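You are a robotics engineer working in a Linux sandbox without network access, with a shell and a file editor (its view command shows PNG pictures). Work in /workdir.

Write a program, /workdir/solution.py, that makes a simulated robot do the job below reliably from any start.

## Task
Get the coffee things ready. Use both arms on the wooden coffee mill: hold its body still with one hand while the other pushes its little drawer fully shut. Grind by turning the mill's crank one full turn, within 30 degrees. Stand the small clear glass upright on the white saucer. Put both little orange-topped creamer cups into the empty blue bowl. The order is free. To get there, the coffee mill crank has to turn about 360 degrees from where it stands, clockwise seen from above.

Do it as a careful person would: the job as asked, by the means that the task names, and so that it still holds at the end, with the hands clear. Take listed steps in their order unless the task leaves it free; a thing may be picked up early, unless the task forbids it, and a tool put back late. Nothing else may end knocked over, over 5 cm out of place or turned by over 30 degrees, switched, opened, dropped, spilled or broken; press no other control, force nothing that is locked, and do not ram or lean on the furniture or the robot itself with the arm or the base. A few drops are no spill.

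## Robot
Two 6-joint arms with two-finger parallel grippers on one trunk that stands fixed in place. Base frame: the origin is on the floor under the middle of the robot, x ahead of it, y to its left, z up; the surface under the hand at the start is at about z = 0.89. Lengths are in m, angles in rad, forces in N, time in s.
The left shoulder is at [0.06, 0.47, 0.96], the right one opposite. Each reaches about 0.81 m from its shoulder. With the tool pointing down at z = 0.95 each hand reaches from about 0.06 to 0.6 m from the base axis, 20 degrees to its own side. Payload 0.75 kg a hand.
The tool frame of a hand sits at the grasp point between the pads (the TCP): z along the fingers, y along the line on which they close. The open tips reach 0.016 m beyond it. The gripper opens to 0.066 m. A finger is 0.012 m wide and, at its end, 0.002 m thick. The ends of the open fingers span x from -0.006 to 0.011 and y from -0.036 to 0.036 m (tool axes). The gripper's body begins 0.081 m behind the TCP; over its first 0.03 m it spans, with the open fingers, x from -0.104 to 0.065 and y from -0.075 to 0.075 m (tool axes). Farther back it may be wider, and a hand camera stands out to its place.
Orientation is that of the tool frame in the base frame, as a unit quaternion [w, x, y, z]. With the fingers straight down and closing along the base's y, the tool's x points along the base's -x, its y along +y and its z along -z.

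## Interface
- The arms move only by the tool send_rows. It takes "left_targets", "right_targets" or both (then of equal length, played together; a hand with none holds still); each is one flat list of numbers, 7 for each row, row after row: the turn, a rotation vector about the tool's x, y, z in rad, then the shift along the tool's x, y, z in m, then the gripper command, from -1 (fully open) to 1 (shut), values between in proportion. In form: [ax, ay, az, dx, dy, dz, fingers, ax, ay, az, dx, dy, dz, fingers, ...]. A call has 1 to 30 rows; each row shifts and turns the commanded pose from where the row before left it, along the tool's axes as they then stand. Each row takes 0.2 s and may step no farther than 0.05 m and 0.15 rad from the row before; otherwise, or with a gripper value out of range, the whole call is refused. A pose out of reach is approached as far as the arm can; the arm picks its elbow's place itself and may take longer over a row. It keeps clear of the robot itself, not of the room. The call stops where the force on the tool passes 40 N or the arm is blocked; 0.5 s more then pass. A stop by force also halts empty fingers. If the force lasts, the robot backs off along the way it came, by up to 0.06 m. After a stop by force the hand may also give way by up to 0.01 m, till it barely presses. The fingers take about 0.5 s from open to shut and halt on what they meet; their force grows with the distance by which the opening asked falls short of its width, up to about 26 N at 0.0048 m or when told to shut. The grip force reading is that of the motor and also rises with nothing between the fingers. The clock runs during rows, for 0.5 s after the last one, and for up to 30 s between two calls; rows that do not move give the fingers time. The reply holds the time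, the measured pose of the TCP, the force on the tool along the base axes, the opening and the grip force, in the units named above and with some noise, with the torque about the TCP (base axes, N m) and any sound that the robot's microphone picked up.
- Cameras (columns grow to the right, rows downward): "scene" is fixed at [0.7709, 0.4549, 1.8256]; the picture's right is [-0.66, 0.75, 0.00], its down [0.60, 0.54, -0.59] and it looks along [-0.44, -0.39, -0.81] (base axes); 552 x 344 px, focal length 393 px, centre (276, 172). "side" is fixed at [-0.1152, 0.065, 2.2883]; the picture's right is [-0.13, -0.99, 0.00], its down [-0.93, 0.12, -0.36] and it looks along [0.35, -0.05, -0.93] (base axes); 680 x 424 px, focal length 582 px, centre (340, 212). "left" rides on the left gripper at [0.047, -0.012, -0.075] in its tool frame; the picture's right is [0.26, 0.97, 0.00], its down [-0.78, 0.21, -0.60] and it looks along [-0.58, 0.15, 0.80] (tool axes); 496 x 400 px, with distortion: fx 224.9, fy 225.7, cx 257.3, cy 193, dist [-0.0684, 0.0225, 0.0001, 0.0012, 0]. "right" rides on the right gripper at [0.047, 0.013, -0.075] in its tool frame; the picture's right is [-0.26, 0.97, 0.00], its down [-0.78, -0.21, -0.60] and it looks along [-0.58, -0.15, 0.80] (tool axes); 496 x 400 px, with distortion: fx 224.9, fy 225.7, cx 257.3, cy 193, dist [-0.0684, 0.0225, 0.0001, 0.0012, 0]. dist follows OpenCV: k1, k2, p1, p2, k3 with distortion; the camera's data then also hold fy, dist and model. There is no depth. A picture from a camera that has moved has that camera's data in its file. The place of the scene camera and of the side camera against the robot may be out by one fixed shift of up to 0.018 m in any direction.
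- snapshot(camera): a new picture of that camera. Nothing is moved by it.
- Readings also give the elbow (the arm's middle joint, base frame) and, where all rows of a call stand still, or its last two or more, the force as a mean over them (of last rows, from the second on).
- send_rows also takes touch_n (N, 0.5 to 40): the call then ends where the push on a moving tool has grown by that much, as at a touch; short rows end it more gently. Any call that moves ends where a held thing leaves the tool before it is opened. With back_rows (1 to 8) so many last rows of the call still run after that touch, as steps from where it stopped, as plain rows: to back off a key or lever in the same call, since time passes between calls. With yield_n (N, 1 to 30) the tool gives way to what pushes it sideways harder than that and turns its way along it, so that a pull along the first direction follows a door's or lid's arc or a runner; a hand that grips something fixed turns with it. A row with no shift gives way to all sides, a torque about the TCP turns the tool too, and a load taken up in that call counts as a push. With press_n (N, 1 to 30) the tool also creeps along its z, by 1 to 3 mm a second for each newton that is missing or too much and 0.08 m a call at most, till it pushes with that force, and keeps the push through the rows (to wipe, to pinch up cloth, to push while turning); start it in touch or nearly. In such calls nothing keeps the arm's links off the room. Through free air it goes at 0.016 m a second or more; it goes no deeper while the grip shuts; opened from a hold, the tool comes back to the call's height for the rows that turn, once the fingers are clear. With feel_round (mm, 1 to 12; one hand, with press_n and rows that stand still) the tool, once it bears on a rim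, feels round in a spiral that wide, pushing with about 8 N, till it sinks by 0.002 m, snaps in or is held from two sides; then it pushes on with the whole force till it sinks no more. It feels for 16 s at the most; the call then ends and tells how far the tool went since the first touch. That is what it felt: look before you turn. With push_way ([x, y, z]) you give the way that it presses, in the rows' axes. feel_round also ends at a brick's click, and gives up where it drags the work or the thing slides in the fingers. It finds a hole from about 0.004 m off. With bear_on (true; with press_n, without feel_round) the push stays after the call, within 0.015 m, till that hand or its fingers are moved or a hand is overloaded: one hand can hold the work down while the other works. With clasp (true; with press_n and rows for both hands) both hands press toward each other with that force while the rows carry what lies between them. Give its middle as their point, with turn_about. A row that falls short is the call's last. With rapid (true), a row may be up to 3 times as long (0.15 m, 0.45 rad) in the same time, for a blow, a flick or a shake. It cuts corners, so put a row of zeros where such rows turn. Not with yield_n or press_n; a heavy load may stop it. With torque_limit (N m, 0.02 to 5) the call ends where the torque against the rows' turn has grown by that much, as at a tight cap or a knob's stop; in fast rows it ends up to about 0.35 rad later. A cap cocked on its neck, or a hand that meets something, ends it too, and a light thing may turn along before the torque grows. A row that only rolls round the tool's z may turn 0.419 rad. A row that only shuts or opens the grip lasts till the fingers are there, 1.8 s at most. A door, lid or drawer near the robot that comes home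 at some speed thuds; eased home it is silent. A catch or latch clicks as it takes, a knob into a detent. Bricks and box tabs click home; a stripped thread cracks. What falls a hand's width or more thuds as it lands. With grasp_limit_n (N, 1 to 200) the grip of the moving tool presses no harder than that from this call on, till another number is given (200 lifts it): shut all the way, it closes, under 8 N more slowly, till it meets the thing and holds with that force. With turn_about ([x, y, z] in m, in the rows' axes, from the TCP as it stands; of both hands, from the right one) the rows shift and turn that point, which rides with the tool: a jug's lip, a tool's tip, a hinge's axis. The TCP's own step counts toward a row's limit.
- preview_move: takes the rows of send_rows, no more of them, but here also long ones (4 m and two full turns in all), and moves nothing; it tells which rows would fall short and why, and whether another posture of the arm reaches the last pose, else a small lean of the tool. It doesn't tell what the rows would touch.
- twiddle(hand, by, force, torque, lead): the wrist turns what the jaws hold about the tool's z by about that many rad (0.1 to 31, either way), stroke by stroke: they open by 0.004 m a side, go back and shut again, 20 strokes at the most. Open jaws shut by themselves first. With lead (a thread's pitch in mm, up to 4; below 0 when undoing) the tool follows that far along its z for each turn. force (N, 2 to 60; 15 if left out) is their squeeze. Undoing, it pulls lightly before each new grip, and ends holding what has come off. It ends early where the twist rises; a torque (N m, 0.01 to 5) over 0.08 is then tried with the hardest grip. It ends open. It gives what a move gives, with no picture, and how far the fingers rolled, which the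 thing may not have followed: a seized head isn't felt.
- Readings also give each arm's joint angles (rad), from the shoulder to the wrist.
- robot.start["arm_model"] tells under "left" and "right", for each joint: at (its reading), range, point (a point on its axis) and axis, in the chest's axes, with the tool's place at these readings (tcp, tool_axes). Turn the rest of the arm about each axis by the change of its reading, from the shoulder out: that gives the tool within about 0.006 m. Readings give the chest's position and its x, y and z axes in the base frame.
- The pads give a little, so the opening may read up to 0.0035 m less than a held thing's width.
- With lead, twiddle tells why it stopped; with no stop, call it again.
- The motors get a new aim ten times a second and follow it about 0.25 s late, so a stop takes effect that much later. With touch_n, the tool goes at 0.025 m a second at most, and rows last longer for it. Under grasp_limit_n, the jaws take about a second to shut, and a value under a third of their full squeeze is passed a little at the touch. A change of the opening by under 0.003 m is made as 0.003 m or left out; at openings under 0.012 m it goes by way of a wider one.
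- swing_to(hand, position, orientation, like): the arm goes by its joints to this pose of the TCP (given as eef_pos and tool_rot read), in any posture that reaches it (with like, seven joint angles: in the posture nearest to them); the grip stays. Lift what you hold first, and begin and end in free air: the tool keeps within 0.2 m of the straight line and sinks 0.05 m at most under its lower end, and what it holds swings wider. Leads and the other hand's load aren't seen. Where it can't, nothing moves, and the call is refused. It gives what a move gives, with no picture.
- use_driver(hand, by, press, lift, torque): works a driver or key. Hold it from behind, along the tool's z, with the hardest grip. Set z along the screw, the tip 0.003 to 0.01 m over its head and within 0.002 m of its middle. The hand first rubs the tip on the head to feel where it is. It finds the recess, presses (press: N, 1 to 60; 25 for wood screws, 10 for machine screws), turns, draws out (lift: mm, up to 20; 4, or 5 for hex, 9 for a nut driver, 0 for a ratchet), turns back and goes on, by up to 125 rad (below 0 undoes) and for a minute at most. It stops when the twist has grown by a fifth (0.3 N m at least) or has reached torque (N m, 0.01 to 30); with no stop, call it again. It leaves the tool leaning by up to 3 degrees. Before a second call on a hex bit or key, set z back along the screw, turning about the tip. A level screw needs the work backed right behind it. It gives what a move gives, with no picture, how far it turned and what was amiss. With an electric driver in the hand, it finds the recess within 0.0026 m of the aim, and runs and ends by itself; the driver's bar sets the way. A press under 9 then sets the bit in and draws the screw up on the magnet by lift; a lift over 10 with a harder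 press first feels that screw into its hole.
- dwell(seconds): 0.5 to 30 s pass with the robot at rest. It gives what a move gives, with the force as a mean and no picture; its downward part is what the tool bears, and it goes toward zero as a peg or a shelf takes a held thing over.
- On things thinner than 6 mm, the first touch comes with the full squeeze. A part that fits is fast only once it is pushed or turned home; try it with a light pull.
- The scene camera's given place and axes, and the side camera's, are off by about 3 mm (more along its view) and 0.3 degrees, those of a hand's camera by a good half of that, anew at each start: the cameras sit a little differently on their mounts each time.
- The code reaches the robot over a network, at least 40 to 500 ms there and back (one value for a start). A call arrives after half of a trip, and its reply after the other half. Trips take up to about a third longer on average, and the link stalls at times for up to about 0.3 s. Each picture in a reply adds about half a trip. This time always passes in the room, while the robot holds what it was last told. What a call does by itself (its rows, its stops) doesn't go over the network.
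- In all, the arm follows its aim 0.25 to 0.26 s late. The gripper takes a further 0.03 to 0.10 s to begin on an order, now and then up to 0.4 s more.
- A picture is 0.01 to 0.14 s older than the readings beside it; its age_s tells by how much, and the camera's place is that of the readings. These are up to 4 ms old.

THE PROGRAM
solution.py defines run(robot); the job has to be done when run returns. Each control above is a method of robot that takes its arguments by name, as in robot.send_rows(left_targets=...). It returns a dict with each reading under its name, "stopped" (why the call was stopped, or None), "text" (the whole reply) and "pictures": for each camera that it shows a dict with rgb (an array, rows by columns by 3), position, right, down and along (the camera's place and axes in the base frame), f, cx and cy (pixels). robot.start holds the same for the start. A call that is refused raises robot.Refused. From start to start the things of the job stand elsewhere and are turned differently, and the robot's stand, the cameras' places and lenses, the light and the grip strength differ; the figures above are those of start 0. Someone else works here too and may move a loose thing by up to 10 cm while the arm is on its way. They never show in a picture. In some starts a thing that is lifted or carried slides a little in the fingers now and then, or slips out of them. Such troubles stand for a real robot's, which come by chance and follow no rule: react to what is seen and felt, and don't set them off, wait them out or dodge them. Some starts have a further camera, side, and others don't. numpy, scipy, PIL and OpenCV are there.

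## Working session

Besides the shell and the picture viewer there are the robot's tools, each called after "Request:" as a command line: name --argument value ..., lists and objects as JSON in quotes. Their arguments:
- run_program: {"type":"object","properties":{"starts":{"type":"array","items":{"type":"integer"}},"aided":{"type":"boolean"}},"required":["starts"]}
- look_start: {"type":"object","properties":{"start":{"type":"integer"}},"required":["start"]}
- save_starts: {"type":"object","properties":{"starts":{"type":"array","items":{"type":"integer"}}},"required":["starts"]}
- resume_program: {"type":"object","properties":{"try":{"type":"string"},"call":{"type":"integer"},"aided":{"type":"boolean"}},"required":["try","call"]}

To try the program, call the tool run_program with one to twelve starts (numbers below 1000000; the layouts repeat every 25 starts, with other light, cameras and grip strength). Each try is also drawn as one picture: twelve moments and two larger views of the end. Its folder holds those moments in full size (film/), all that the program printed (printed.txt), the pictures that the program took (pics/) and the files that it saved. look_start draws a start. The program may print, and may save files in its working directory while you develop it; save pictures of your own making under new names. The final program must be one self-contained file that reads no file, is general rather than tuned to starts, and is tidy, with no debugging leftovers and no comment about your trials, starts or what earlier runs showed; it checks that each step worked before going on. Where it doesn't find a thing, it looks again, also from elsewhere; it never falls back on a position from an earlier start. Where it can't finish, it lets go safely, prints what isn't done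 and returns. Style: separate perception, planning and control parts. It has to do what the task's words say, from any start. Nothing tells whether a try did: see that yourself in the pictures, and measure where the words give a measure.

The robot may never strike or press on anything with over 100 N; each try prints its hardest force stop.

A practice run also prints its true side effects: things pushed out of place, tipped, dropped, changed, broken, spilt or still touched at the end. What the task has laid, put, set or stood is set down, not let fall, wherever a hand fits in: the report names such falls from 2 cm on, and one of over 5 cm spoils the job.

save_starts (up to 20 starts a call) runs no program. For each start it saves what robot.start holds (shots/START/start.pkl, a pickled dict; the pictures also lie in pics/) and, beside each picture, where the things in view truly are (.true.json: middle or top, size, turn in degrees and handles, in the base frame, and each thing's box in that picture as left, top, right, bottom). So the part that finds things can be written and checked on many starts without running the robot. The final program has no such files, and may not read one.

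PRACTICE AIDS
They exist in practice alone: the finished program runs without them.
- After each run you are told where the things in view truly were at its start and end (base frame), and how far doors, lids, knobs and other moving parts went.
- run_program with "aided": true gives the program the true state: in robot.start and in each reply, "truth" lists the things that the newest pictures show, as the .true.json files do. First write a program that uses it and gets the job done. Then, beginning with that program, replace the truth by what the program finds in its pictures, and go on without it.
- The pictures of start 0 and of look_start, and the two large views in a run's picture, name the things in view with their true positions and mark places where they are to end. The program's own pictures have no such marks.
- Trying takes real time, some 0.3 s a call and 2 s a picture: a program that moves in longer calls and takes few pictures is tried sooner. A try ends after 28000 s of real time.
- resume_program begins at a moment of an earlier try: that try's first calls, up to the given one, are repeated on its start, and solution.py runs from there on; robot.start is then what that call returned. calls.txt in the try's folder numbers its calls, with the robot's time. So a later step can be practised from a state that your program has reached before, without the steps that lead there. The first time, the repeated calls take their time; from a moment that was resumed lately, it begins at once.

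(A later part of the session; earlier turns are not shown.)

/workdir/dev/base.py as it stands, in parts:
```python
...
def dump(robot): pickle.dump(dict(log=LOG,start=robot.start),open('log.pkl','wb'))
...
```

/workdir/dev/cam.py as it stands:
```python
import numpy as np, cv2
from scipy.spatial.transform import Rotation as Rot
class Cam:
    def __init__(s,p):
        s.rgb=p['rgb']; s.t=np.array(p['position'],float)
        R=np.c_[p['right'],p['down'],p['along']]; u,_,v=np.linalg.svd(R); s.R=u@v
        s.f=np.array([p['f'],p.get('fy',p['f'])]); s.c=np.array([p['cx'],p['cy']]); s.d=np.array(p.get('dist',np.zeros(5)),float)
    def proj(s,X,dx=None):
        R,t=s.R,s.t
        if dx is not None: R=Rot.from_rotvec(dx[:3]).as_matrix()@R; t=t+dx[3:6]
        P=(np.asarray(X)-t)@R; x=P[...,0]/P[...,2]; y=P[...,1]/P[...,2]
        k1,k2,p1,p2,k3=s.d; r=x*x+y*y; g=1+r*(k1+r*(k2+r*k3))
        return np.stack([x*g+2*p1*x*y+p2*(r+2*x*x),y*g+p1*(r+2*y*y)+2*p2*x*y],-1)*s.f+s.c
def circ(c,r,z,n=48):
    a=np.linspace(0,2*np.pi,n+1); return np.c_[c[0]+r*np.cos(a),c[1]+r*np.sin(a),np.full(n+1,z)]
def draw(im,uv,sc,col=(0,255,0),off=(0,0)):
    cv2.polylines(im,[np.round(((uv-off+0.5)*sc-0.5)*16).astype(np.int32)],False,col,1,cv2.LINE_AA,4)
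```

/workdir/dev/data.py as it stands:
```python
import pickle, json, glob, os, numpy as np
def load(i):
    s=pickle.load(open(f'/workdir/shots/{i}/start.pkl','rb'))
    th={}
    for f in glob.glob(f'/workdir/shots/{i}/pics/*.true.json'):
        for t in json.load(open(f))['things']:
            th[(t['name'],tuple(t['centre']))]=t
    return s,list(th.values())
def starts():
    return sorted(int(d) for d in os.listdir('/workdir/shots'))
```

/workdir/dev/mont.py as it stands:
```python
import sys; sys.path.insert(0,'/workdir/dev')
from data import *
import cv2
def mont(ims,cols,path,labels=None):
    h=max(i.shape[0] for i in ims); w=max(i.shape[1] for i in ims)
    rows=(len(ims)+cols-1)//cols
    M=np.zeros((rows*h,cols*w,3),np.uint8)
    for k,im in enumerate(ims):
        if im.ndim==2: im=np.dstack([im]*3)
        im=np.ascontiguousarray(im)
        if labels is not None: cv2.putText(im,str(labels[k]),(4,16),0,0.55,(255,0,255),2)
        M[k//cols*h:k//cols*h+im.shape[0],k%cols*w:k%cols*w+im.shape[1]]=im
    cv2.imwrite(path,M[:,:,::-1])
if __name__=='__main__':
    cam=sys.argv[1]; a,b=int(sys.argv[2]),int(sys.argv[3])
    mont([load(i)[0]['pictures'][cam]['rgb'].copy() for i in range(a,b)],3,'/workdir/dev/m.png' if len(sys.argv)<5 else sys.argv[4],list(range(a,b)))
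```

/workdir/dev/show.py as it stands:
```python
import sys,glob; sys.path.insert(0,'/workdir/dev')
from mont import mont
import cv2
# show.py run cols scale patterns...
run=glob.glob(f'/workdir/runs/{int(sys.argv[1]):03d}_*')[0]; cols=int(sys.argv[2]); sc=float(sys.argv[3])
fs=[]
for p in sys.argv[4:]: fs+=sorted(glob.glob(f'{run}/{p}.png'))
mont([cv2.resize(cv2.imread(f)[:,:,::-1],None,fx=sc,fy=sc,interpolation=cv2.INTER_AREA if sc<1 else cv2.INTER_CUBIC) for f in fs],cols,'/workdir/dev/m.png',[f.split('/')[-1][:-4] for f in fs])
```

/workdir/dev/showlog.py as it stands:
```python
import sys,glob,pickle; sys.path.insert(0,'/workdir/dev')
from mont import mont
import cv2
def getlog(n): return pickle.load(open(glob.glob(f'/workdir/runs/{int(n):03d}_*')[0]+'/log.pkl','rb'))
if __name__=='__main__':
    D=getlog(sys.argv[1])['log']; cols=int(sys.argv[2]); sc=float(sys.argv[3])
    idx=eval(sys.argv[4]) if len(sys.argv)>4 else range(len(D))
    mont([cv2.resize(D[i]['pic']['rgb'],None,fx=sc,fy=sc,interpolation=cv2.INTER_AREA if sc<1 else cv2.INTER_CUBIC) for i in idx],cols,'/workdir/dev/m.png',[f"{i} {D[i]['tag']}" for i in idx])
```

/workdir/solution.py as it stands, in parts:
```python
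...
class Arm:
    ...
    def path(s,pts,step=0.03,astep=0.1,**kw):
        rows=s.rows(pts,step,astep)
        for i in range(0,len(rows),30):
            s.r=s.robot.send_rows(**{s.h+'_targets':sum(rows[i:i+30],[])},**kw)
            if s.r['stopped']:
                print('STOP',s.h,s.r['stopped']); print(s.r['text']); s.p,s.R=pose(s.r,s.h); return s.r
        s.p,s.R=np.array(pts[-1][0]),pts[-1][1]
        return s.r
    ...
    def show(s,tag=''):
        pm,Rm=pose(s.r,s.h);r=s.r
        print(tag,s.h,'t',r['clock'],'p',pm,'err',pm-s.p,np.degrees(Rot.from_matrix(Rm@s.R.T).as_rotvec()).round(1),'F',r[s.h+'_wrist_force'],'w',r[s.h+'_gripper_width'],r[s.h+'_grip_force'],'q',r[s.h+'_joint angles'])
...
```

View /workdir/dev/m.png

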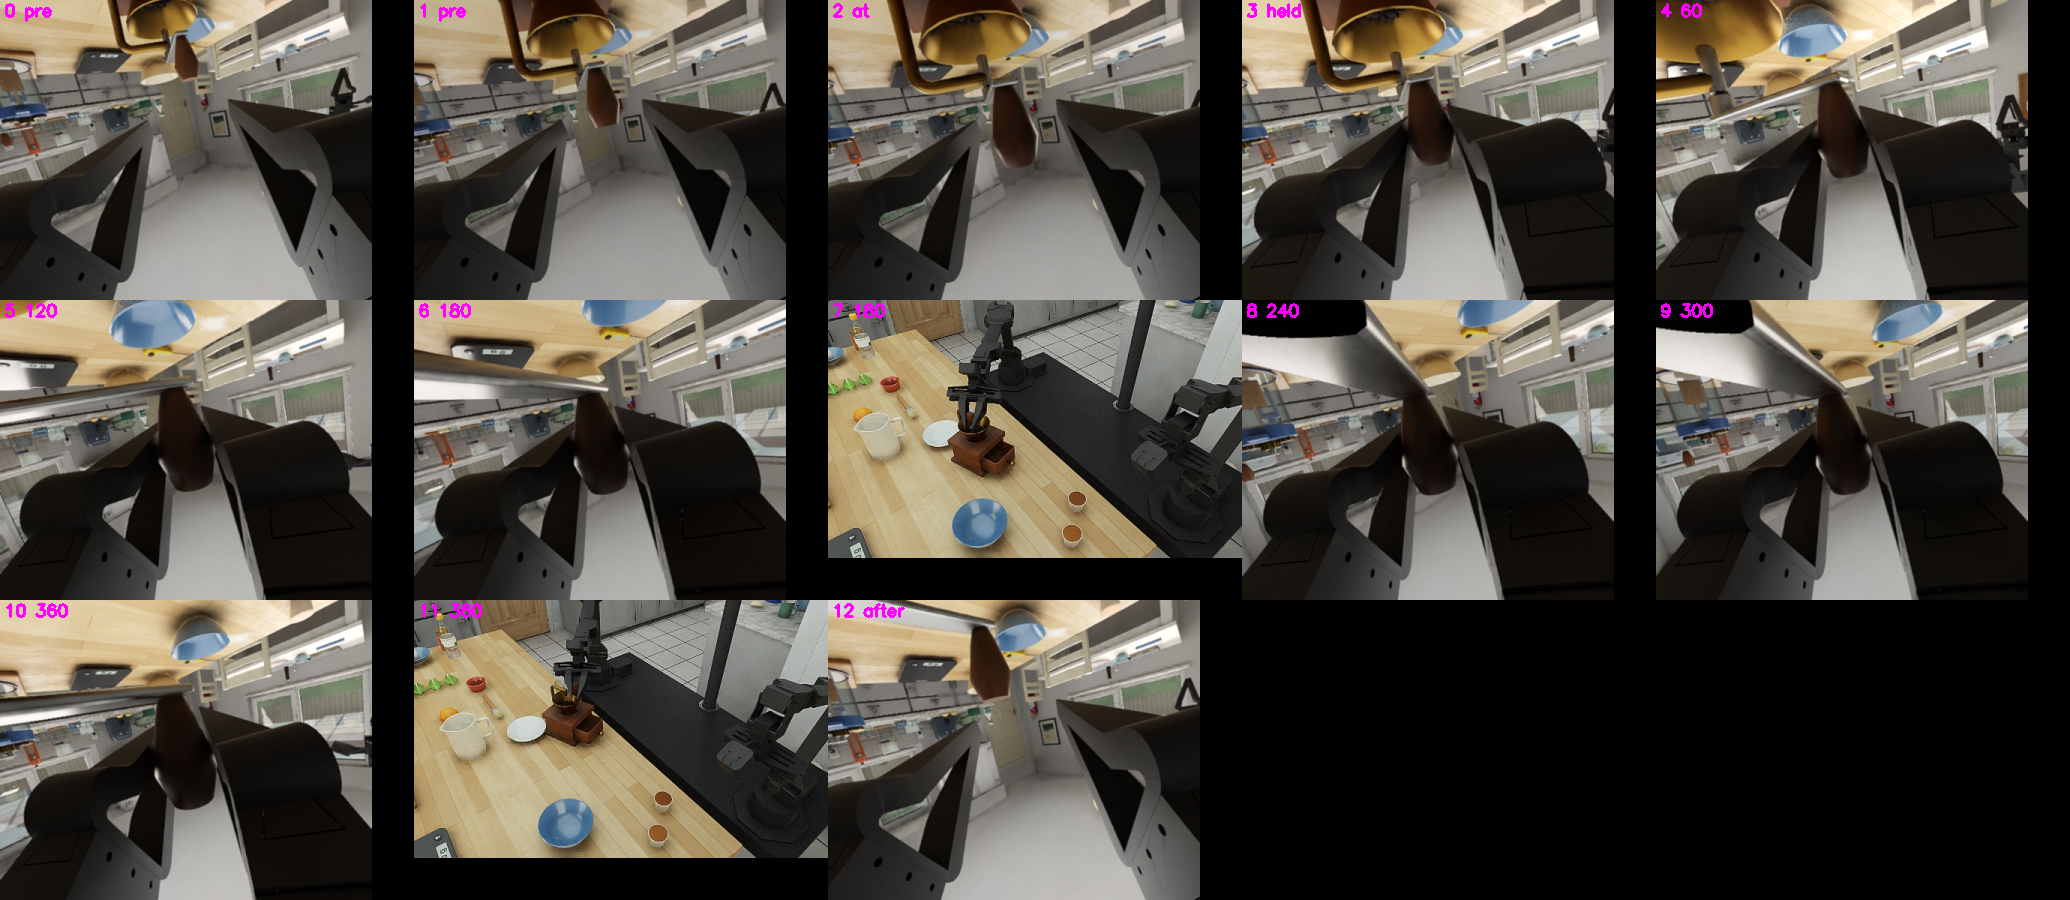

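```bash
cd /workdir; mkdir -p src
cat > src/a_head.py <<'E'
"""Get the coffee things ready: creamer cups into the bowl, the mill's drawer shut
and its crank turned once, the glass onto the saucer.

The file has four parts: perception (where things are), planning (which poses the
hands take), control (moving the arms) and the steps of the job.
Lengths are in m, angles in rad, all in the robot's base frame unless stated.
"""
from dataclasses import dataclass, field, replace

import cv2
import numpy as np

UP = np.array([0.0, 0.0, 1.0])
TABLE_Z = 0.89


def heading(angle):
    """The level unit vector at this angle from the base's x axis."""
    return np.array([np.cos(angle), np.sin(angle), 0.0])


def turn(rotvec):
    return cv2.Rodrigues(np.asarray(rotvec, float))[0]


def wrap(angle):
    return (angle + np.pi) % (2 * np.pi) - np.pi


def level_distance(a, b):
    return float(np.hypot(a[0] - b[0], a[1] - b[1]))


E
cat > dev/fit0.py <<'E'
import sys; sys.path.insert(0,'/workdir/dev')
exec(open('/workdir/src/a_head.py').read())
from cam import Cam, draw
from showlog import getlog, mont
from scipy.optimize import least_squares
np.set_printoptions(precision=4,suppress=True,linewidth=160)
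def ring(r,z,c=(0,0),n=24):
    a=np.arange(n)*2*np.pi/n; return np.c_[c[0]+r*np.cos(a),c[1]+r*np.sin(a),np.full(n,z)]
def lathe(prof,c=(0,0),n=24): return np.vstack([ring(r,z,c,n) for r,z in prof])
def box(x0,x1,y0,y1,z0,z1): return np.array([[x,y,z] for x in(x0,x1) for y in(y0,y1) for z in(z0,z1)],float)
def fingers(w):
    out=[]
    for s in(-1,1):
        v=[(x*sx,s*(w/2+y),z) for x,y,z in [(.0065,0,.016),(.0065,.002,.016),(.019,0,-.066),(.019,.034,-.066),(.016,.034,-.036)] for sx in(-1,1)]
        out.append(np.array(v))
    return out
def sil(parts,C,dx,step=3):
    V=np.vstack(parts); R=turn(dx[:3])@C.R; P=(V-C.t-dx[3:6])@R; xy=(P[:,:2]/P[:,2:]*C.f[0]).astype(np.float32)
    H=[];o=0
    for p in parts:
        H.append(cv2.convexHull(xy[o:o+len(p)],returnPoints=False).ravel()+o); o+=len(p)
    I=[];J=[];T=[];K=[]
    for k,h in enumerate(H):
        nx=np.roll(h,-1); L=np.linalg.norm(xy[nx]-xy[h],axis=1); c=np.r_[0,np.cumsum(L)]
        s=np.arange(step/2,c[-1],step); e=np.searchsorted(c,s)-1; t=(s-c[e])/L[e]
        q=xy[h[e]]*(1-t[:,None])+xy[nx[e]]*t[:,None]
        keep=np.ones(len(s),bool)
        for m,g in enumerate(H):
            if m!=k: keep&=np.array([cv2.pointPolygonTest(xy[g],(float(a),float(b)),True)<-1.5 for a,b in q],bool)
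        za,zb=P[h[e],2],P[nx[e],2]; t=t*za/(t*za+(1-t)*zb)
        I+=list(h[e][keep]);J+=list(nx[e][keep]);T+=list(t[keep]);K+=[k]*keep.sum()
    return np.array(I),np.array(J),np.array(T)[:,None],np.array(K)
def samp(im,uv): return cv2.remap(im,uv[...,0].astype(np.float32),uv[...,1].astype(np.float32),cv2.INTER_LINEAR,borderMode=cv2.BORDER_REPLICATE)
def qR(q):
    from scipy.spatial.transform import Rotation as Rot
    return Rot.from_quat([q[1],q[2],q[3],q[0]]).as_matrix()
def fmask(e,C):
    h=e['h']; p=np.array(e['r'][h+'_eef_pos']); R=qR(e['r'][h+'_tool_rot']); M=np.zeros(C.rgb.shape[:2],np.uint8)
    for f in fingers(e['r'][h+'_gripper_width']):
        g=np.array([a*t+b*(1-t) for a in f for b in f for t in np.linspace(0,1,12)])@R.T+p
        P=(g-C.t)@C.R; ok=(P[:,2]>0.003)&(np.hypot(P[:,0],P[:,1])<2.2*P[:,2])
        cv2.fillConvexPoly(M,cv2.convexHull(C.proj(g[ok]).round().astype(np.int32)),1)
    return M
if __name__=='__main__':
    ims=[]
    for n,i in [(4,2),(4,16),(6,0),(7,3)]:
        e=getlog(n)['log'][i]; C=Cam(e['pic']); M=fmask(e,C); im=(255*(C.rgb/255.)**.5).astype(np.uint8)
        cv2.drawContours(im,cv2.findContours(M,cv2.RETR_LIST,cv2.CHAIN_APPROX_NONE)[0],-1,(0,255,0),1); ims.append(im)
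    mont(ims,2,'/workdir/dev/m.png')
E
python3 dev/fit0.py
```

```text
(no output)
```

View /workdir/dev/m.png

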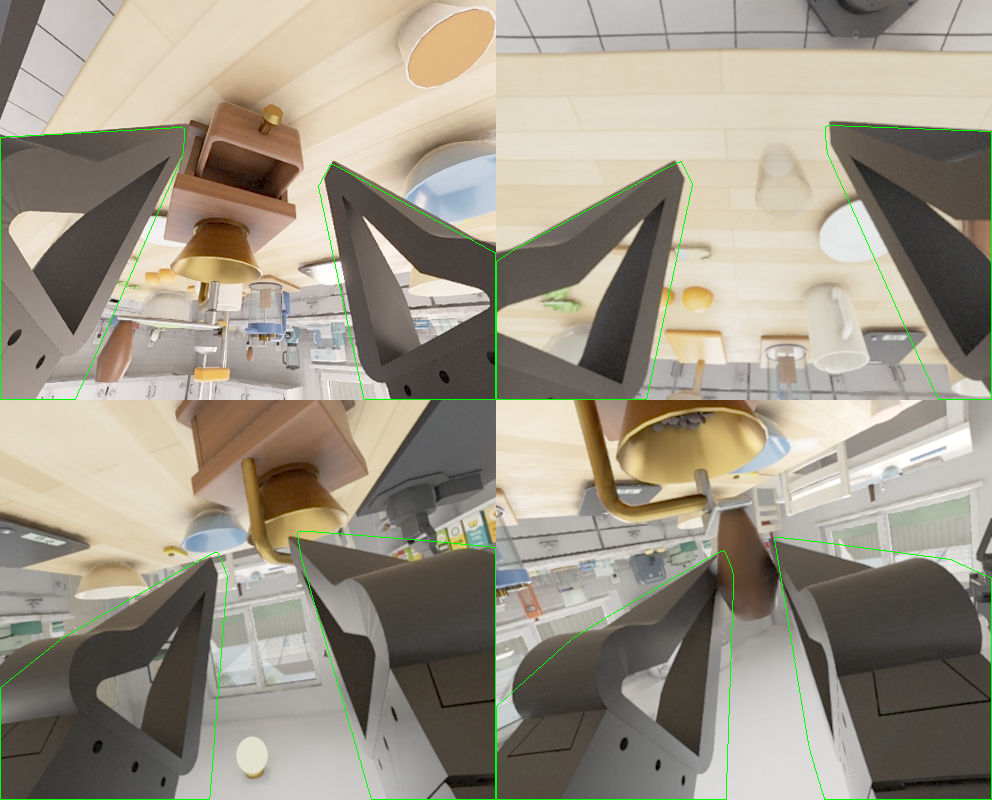

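```bash
cd /workdir; cat > dev/fit1.py <<'E'
from fit0 import *
import pickle
S=dict(bw=.07,bz=.01,cw=.06,tw=.066,uz=.075,tz=.093,du=.062,dw=.047,dz0=.012,dz1=.066,dku=.083,dkz=.04,dkr=.009,h0=.031,h1=.05,hz=.146,pu=.059,pr=.0055,pz=.172,kr=.076,kz0=.199,kz1=.231,kz2=.242,k0=.005,k1=.012,k2=.008)
N=list(S)
def mill(s,op=.06):
    d=dict(zip(N,s)); g=type('o',(),d)
    P=[box(-g.bw,g.bw,-g.bw,g.bw,0,g.bz),box(-g.cw,g.cw,-g.cw,g.cw,g.bz,g.uz),box(-g.tw,g.tw,-g.tw,g.tw,g.uz,g.tz),
       np.vstack([box(0,g.du+op-.006,-g.dw,g.dw,g.dz0,g.dz1),box(0,g.du+op,-g.dw+.006,g.dw-.006,g.dz0,g.dz1)]),
       lathe([(g.dkr*.7,g.dku+op),(g.dkr,g.dku+op-.006)],n=12)[:,[2,0,1]]+[0,0,g.dkz],
       lathe([(g.h0,g.tz),(g.h1,g.hz)],n=32),
       lathe([(g.pr,g.tz),(g.pr,g.pz-.01)],(-g.pu,0),12),
       lathe([(g.pr,-g.pu+.01),(g.pr,-.005)],n=12)[:,[2,0,1]]+[0,0,g.pz],
       lathe([(g.k0,g.kz0),(g.k1,g.kz1),(g.k2,g.kz2)],(0,g.kr),16)]
    return P
E=[];
for n,idx in [(4,range(16)),(7,[0,1])]:
    L=getlog(n)
    m=[t for t in L['start']['truth'] if t['name']=='hand coffee mill'][0]
    for i in idx:
        e=L['log'][i]; C=Cam(e['pic']); o=np.array(m['centre']); o[2]=.89
        M=cv2.dilate(fmask(e,C),np.ones((9,9)))
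        im=C.rgb.astype(np.float32); ch=cv2.GaussianBlur(im[...,1]*.5+im[...,2]*.5,(0,0),.7)
        dx=np.r_[np.radians([1.6,-1.8,.2] if e['h']=='left' else [-1.9,1.3,-.6]),0,0,0]
        if n==7: dx[:3]=0
        E.append(dict(C=C,o=o,M=M,ch=ch,dx=dx,e=e,n=n,i=i))
Rm=turn([0,0,np.radians(120)])
s=np.array([S[k] for k in N]); s0=s.copy()
def measure(v,s,rng):
    parts=[p@Rm.T+v['o'] for p in mill(s)]; I,J,T,K=sil(parts,v['C'],v['dx']); V=np.vstack(parts)
    X=V[I]*(1-T)+V[J]*T; uv=v['C'].proj(X,v['dx']); tg=v['C'].proj(X+(V[J]-V[I])*1e-3,v['dx'])-uv; tg/=np.linalg.norm(tg,axis=1)[:,None]
    n=np.c_[tg[:,1],-tg[:,0]]
    ok=(uv[:,0]>3)&(uv[:,0]<492)&(uv[:,1]>3)&(uv[:,1]<396); ok&=samp(v['M'],uv[None])[0]==0
    d=np.arange(-rng,rng+.1,.25); pr=samp(v['ch'],uv[:,None]+d[None,:,None]*n[:,None]); gr=pr[:,4:]-pr[:,:-4]; dd=d[2:-2]
    k=np.argmax(gr*np.exp(-.5*(dd/rng)**2),1); st=gr[np.arange(len(k)),k]; ok&=st>8
    return I[ok],J[ok],T[ok],(uv+n*dd[k][:,None])[ok],n[ok],uv
for it,rng in enumerate([16,12,8,6,4,4,3,3,3,2,2,2]):
    Ms=[measure(v,s,rng) for v in E]; free=it>=4
    def res1(v,m,dx,V):
        I,J,T,q,n,_=m; W=V@Rm.T+v['o']; return ((v['C'].proj(W[I]*(1-T)+W[J]*T,dx)-q)*n).sum(1)
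    for _ in range(3):
        V=np.vstack(mill(s)); Vs=[np.vstack(mill(s+1e-5*np.eye(len(s))[j])) for j in range(len(s))]
        n=6*len(E)+len(s); H=np.zeros((n,n)); b=np.zeros(n); rr=[]
        for k,(v,m) in enumerate(zip(E,Ms)):
            r=res1(v,m,v['dx'],V); Jm=np.array([(res1(v,m,v['dx']+1e-5*np.eye(6)[j],V)-r)/1e-5 for j in range(6)]+[(res1(v,m,v['dx'],W)-r)/1e-5 for W in Vs]).T
            w=1/(1+(r/(rng/5))**2); ix=np.r_[6*k:6*k+6,6*len(E):n]; H[np.ix_(ix,ix)]+=Jm.T@(Jm*w[:,None]); b[ix]+=Jm.T@(w*r); rr+=list(r)
            pw=1/np.array([.04]*3+[.005]*3)**2*(4 if it>3 else 100); H[ix[:6],ix[:6]]+=pw; b[ix[:6]]+=pw*v['dx']*np.array([0,0,0,1,1,1])
        pw=np.full(len(s),1/.002**2 if free else 1e14); pw[0]=1e14; ix=np.arange(6*len(E),n); H[ix,ix]+=pw; b[ix]+=pw*(s-s0)
        d=-np.linalg.solve(H,b); s=s+d[6*len(E):]
        for k,v in enumerate(E): v['dx']=v['dx']+d[6*k:6*k+6]
print(np.median(np.abs(rr))); print({k:round(float(x),4) for k,x in zip(N,s)})
ims=[]
for v,m in zip(E,Ms):
    C=v['C'];dx=v['dx'];h=v['e']['h']; p=np.array(v['e']['r'][h+'_eef_pos']); R=qR(v['e']['r'][h+'_tool_rot'])
    print(v['n'],v['i'],h,'rot tool',np.degrees(R.T@dx[:3]).round(1),'tcp',((C.t+dx[3:]+turn(dx[:3])@(p-C.t)-p)*1e3).round(1))
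    im=(255*(C.rgb/255.)**.6).astype(np.uint8); im=cv2.resize(im,None,fx=2,fy=2,interpolation=cv2.INTER_CUBIC)
    for u in m[5]: cv2.circle(im,tuple(np.round((u*2+.5)*16).astype(int).tolist()),12,(0,255,0),-1,cv2.LINE_AA,4)
    ims.append(im[:,200:800])
mont([ims[i] for i in (2,9,12)],3,'/workdir/dev/m.png')
pickle.dump({(v['n'],v['i']):v['dx'] for v in E},open('/workdir/dev/dx.pkl','wb'))
E
cd dev; time python3 fit1.py
```

```text
0.245914031919942
{'bw': 0.07, 'bz': 0.0104, 'cw': 0.0599, 'tw': 0.0659, 'uz': 0.0753, 'tz': 0.0941, 'du': 0.0588, 'dw': 0.0476, 'dz0': 0.0166, 'dz1': 0.0662, 'dku': 0.0849, 'dkz': 0.0408, 'dkr': 0.0109, 'h0': 0.0282, 'h1': 0.0494, 'hz': 0.1456, 'pu': 0.0611, 'pr': 0.0049, 'pz': 0.1734, 'kr': 0.0751, 'kz0': 0.1998, 'kz1': 0.2277, 'kz2': 0.2415, 'k0': 0.0053, 'k1': 0.0128, 'k2': 0.0084}
4 0 left rot tool [-2.3  0.2 -0.7] tcp [0.7 1.7 0.7]
4 1 left rot tool [-2.4  0.3 -0.5] tcp [0.1 0.9 0.5]
4 2 left rot tool [-1.9  0.5  0.6] tcp [-0.1  0.9  0.1]
4 3 left rot tool [-1.4  0.5  1.1] tcp [-1.2  0.2  0.3]
4 4 left rot tool [-1.4 -1.3  0.4] tcp [ 0.1 -0.6  2.7]
4 5 left rot tool [-0.9  1.9  0.1] tcp [ 0.7  2.2 -0.9]
4 6 left rot tool [-1.9  0.2 -0.1] tcp [0.5 1.2 0.1]
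4 7 left rot tool [-0.3  0.3  1.6] tcp [-2.9 -1.1 -0.5]
4 8 right rot tool [0.1 2.  0.9] tcp [ 1.1 -5.4 -1.9]
4 9 right rot tool [0.1 2.  0.7] tcp [ 2.1 -4.8 -3. ]
4 10 right rot tool [0.1 2.  0.6] tcp [ 2.8 -3.1 -5.6]
4 11 right rot tool [0.1 1.9 0.6] tcp [ 3.6 -1.7 -5.8]
4 12 right rot tool [-1.5  1.7  0.8] tcp [ 0.2 -0.8 -4.1]
4 13 right rot tool [1.7 1.  1. ] tcp [ 3.6 -5.2 -2.7]
4 14 right rot tool [0.1 1.9 1. ] tcp [ 2.6 -3.  -5.9]
4 15 right rot tool [-0.2  2.   0.5] tcp [ 4.7 -0.7 -4.5]
7 0 right rot tool [-0.5 -0.2 -0.9] tcp [-5.5 -1.3  4. ]
7 1 right rot tool [-0.5 -0.3 -0.9] tcp [-5.8 -2.   3.3]
real	0m5.511s
user	0m5.589s
sys	0m0.136s
```

View /workdir/dev/m.png

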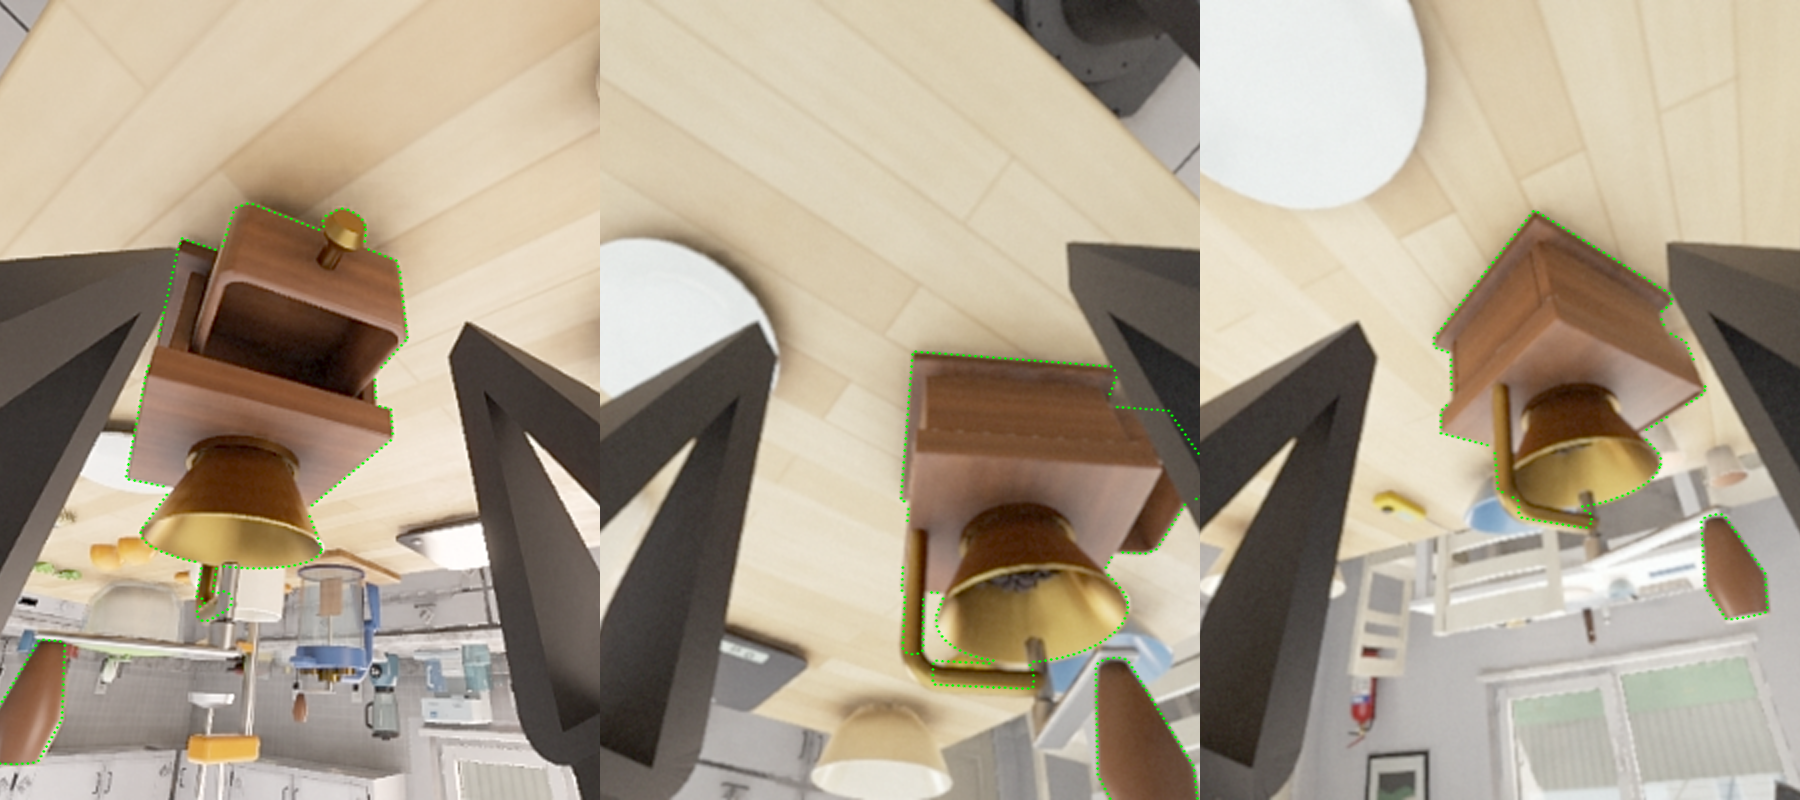

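```bash
cd /workdir
cat > dev/t3.py <<'E'
from fit0 import *
from data import *
out={}
for i in range(40):
    s,th=load(i)
    for c in ('scene','side'):
        C=Cam(s['pictures'][c]); im=C.rgb.astype(np.float32)+4
        def px(X):
            uv=C.proj(X).round().astype(int); ok=(uv[:,0]>=0)&(uv[:,1]>=0)&(uv[:,0]<im.shape[1])&(uv[:,1]<im.shape[0]); return im[uv[ok,1],uv[ok,0]]
        G=np.array([[x,y,.89] for x in np.arange(.28,.75,.01) for y in np.arange(-.45,.35,.01)])
        P=px(G); t=np.median(P,0)
        def f(P):
            l=np.log(P/t); return np.c_[l[:,1],l[:,0]-l[:,1],l[:,2]-l[:,1]]
        out.setdefault('tablergb',[]).append(t)
        F=f(P); out.setdefault('t25',[]).append(np.percentile(F,20,axis=0)); out.setdefault('t75',[]).append(np.percentile(F,85,axis=0))
        for x in th:
            n=x['name']; z={'creamer cup':.932,'cereal bowl':.92,'saucer':.9,'small glass':.935,'hand coffee mill':.94}.get(n)
            if z:
                r={'creamer cup':.006,'cereal bowl':.035,'saucer':.03,'small glass':.008,'hand coffee mill':.055}[n]
                P=px(ring(r,z,x['centre']))
                if len(P)>10: out.setdefault(n,[]).append(np.median(f(P),0))
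            if n=='coffee mill crank': 
                P=px(ring(.002,1.118,x['handles'][0]))
                if len(P): out.setdefault('knob',[]).append(np.median(f(P),0))
for k,v in out.items(): print(k,len(v),'\n',np.percentile(v,[0,3,20,50,80,97,100],axis=0).T.round(2))
E
cd dev; python3 t3.py
```

```text
tablergb 80 
 [[173.   173.   193.8  206.   222.   242.26 258.  ]
 [145.   153.   170.   185.   200.   214.63 240.  ]
 [104.   114.   128.8  145.5  159.2  177.89 195.  ]]
t25 80 
 [[-0.91 -0.45 -0.28 -0.19 -0.15 -0.12 -0.1 ]
 [-0.08 -0.07 -0.05 -0.04 -0.03 -0.02 -0.02]
 [-0.16 -0.12 -0.09 -0.07 -0.05 -0.04 -0.04]]
t75 80 
 [[0.06 0.06 0.08 0.1  0.12 0.17 0.17]
 [0.03 0.03 0.05 0.06 0.1  0.21 0.33]
 [0.05 0.05 0.06 0.09 0.15 0.19 0.21]]
hand coffee mill 80 
 [[-1.91 -1.47 -1.2  -1.07 -0.93 -0.85 -0.79]
 [ 0.23  0.24  0.26  0.31  0.43  0.51  0.53]
 [-0.46 -0.43 -0.23 -0.1  -0.04  0.01  0.05]]
knob 80 
 [[-2.39 -1.54 -1.09 -0.63 -0.21  0.06  0.25]
 [-0.07 -0.02  0.03  0.24  0.4   0.47  0.49]
 [-0.43 -0.39 -0.28 -0.06  0.    0.15  0.31]]
small glass 80 
 [[-1.05 -0.37 -0.21 -0.14 -0.09 -0.03  0.  ]
 [-0.07 -0.06 -0.04 -0.01  0.02  0.04  0.05]
 [-0.11 -0.07 -0.04 -0.    0.05  0.09  0.12]]
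saucer 80 
 [[-0.85  0.14  0.18  0.2   0.24  0.27  0.31]
 [-0.19 -0.18 -0.15 -0.13 -0.11 -0.09  0.15]
 [-0.11  0.17  0.2   0.24  0.27  0.29  0.31]]
creamer cup 160 
 [[-1.43 -1.19 -0.77 -0.46 -0.34 -0.07  0.21]
 [-0.13 -0.    0.27  0.34  0.42  0.5   0.52]
 [-0.57 -0.56 -0.51 -0.48 -0.42  0.1   0.24]]
cereal bowl 80 
 [[-0.57 -0.55 -0.39 -0.34 -0.27 -0.2  -0.16]
 [-0.55 -0.54 -0.47 -0.42 -0.36 -0.28 -0.24]
 [ 0.33  0.35  0.41  0.47  0.52  0.6   0.61]]
```

Request:
save_starts --starts '[40,41,42,43,44,45,46,47,48,49,50,51,52,53,54,55,56,57,58,59]'

```text
shots/40: start.pkl, pics/000_scene.true.json, pics/000_right.true.json, pics/000_left.true.json, pics/000_side.true.json
shots/41: start.pkl, pics/000_scene.true.json, pics/000_right.true.json, pics/000_left.true.json, pics/000_side.true.json
shots/42: start.pkl, pics/000_scene.true.json, pics/000_right.true.json, pics/000_left.true.json, pics/000_side.true.json
shots/43: start.pkl, pics/000_scene.true.json, pics/000_right.true.json, pics/000_left.true.json, pics/000_side.true.json
shots/44: start.pkl, pics/000_scene.true.json, pics/000_right.true.json, pics/000_left.true.json, pics/000_side.true.json
shots/45: start.pkl, pics/000_scene.true.json, pics/000_right.true.json, pics/000_left.true.json, pics/000_side.true.json
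shots/46: start.pkl, pics/000_scene.true.json, pics/000_right.true.json, pics/000_left.true.json, pics/000_side.true.json
shots/47: start.pkl, pics/000_scene.true.json, pics/000_right.true.json, pics/000_left.true.json, pics/000_side.true.json
shots/48: start.pkl, pics/000_scene.true.json, pics/000_right.true.json, pics/000_left.true.json, pics/000_side.true.json
shots/49: start.pkl, pics/000_scene.true.json, pics/000_right.true.json, pics/000_left.true.json, pics/000_side.true.json
shots/50: start.pkl, pics/000_scene.true.json, pics/000_right.true.json, pics/000_left.true.json, pics/000_side.true.json
shots/51: start.pkl, pics/000_scene.true.json, pics/000_right.true.json, pics/000_left.true.json, pics/000_side.true.json
shots/52: start.pkl, pics/000_scene.true.json, pics/000_right.true.json, pics/000_left.true.json, pics/000_side.true.json
shots/53: start.pkl, pics/000_scene.true.json, pics/000_right.true.json, pics/000_left.true.json, pics/000_side.true.json
shots/54: start.pkl, pics/000_scene.true.json, pics/000_right.true.json, pics/000_left.true.json, pics/000_side.true.json
shots/55: start.pkl, pics/000_scene.true.json, pics/000_right.true.json, pics/000_left.true.json, pics/000_side.true.json
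shots/56: start.pkl, pics/000_scene.true.json, pics/000_right.true.json, pics/000_left.true.json, pics/000_side.true.json
shots/57: start.pkl, pics/000_scene.true.json, pics/000_right.true.json, pics/000_left.true.json, pics/000_side.true.json
shots/58: start.pkl, pics/000_scene.true.json, pics/000_right.true.json, pics/000_left.true.json, pics/000_side.true.json
shots/59: start.pkl, pics/000_scene.true.json, pics/000_right.true.json, pics/000_left.true.json, pics/000_side.true.json
```

```bash
cd /workdir/dev; cat > t4.py <<'E'
from fit0 import *
D=getlog(4)['log']; ims=[]
for i,(x0,y0,w) in [(16,(225,115,130)),(17,(210,85,130)),(18,(190,55,150)),(19,(180,25,170)),(20,(165,0,170))]:
    im=D[i]['pic']['rgb'][y0:y0+w,x0:x0+w].astype(np.float32)
    m=np.median(im,(0,1)); im=np.clip((im/m-1)*330+160,0,255).astype(np.uint8)
    ims.append(cv2.resize(im,(380,380),interpolation=cv2.INTER_CUBIC))
from data import *
for i,c in [(0,'scene'),(2,'scene'),(5,'scene'),(9,'scene'),(11,'scene'),(1,'side'),(2,'side'),(3,'side'),(4,'side'),(8,'side')]:
    s,th=load(i); C=Cam(s['pictures'][c]); g=[t for t in th if t['name']=='small glass'][0]; u=C.proj(np.array(g['centre'])).astype(int)
    im=np.pad(C.rgb,((40,40),(40,40),(0,0)))[u[1]+10:u[1]+70,u[0]+10:u[0]+70].astype(np.float32)
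    m=np.percentile(im,65,axis=(0,1)); im=np.clip((im/m-1)*330+160,0,255).astype(np.uint8)
    ims.append(cv2.resize(im,(380,380),interpolation=cv2.INTER_CUBIC))
mont(ims,5,'/workdir/dev/m.png')
E
python3 t4.py
```

```text
(no output)
```

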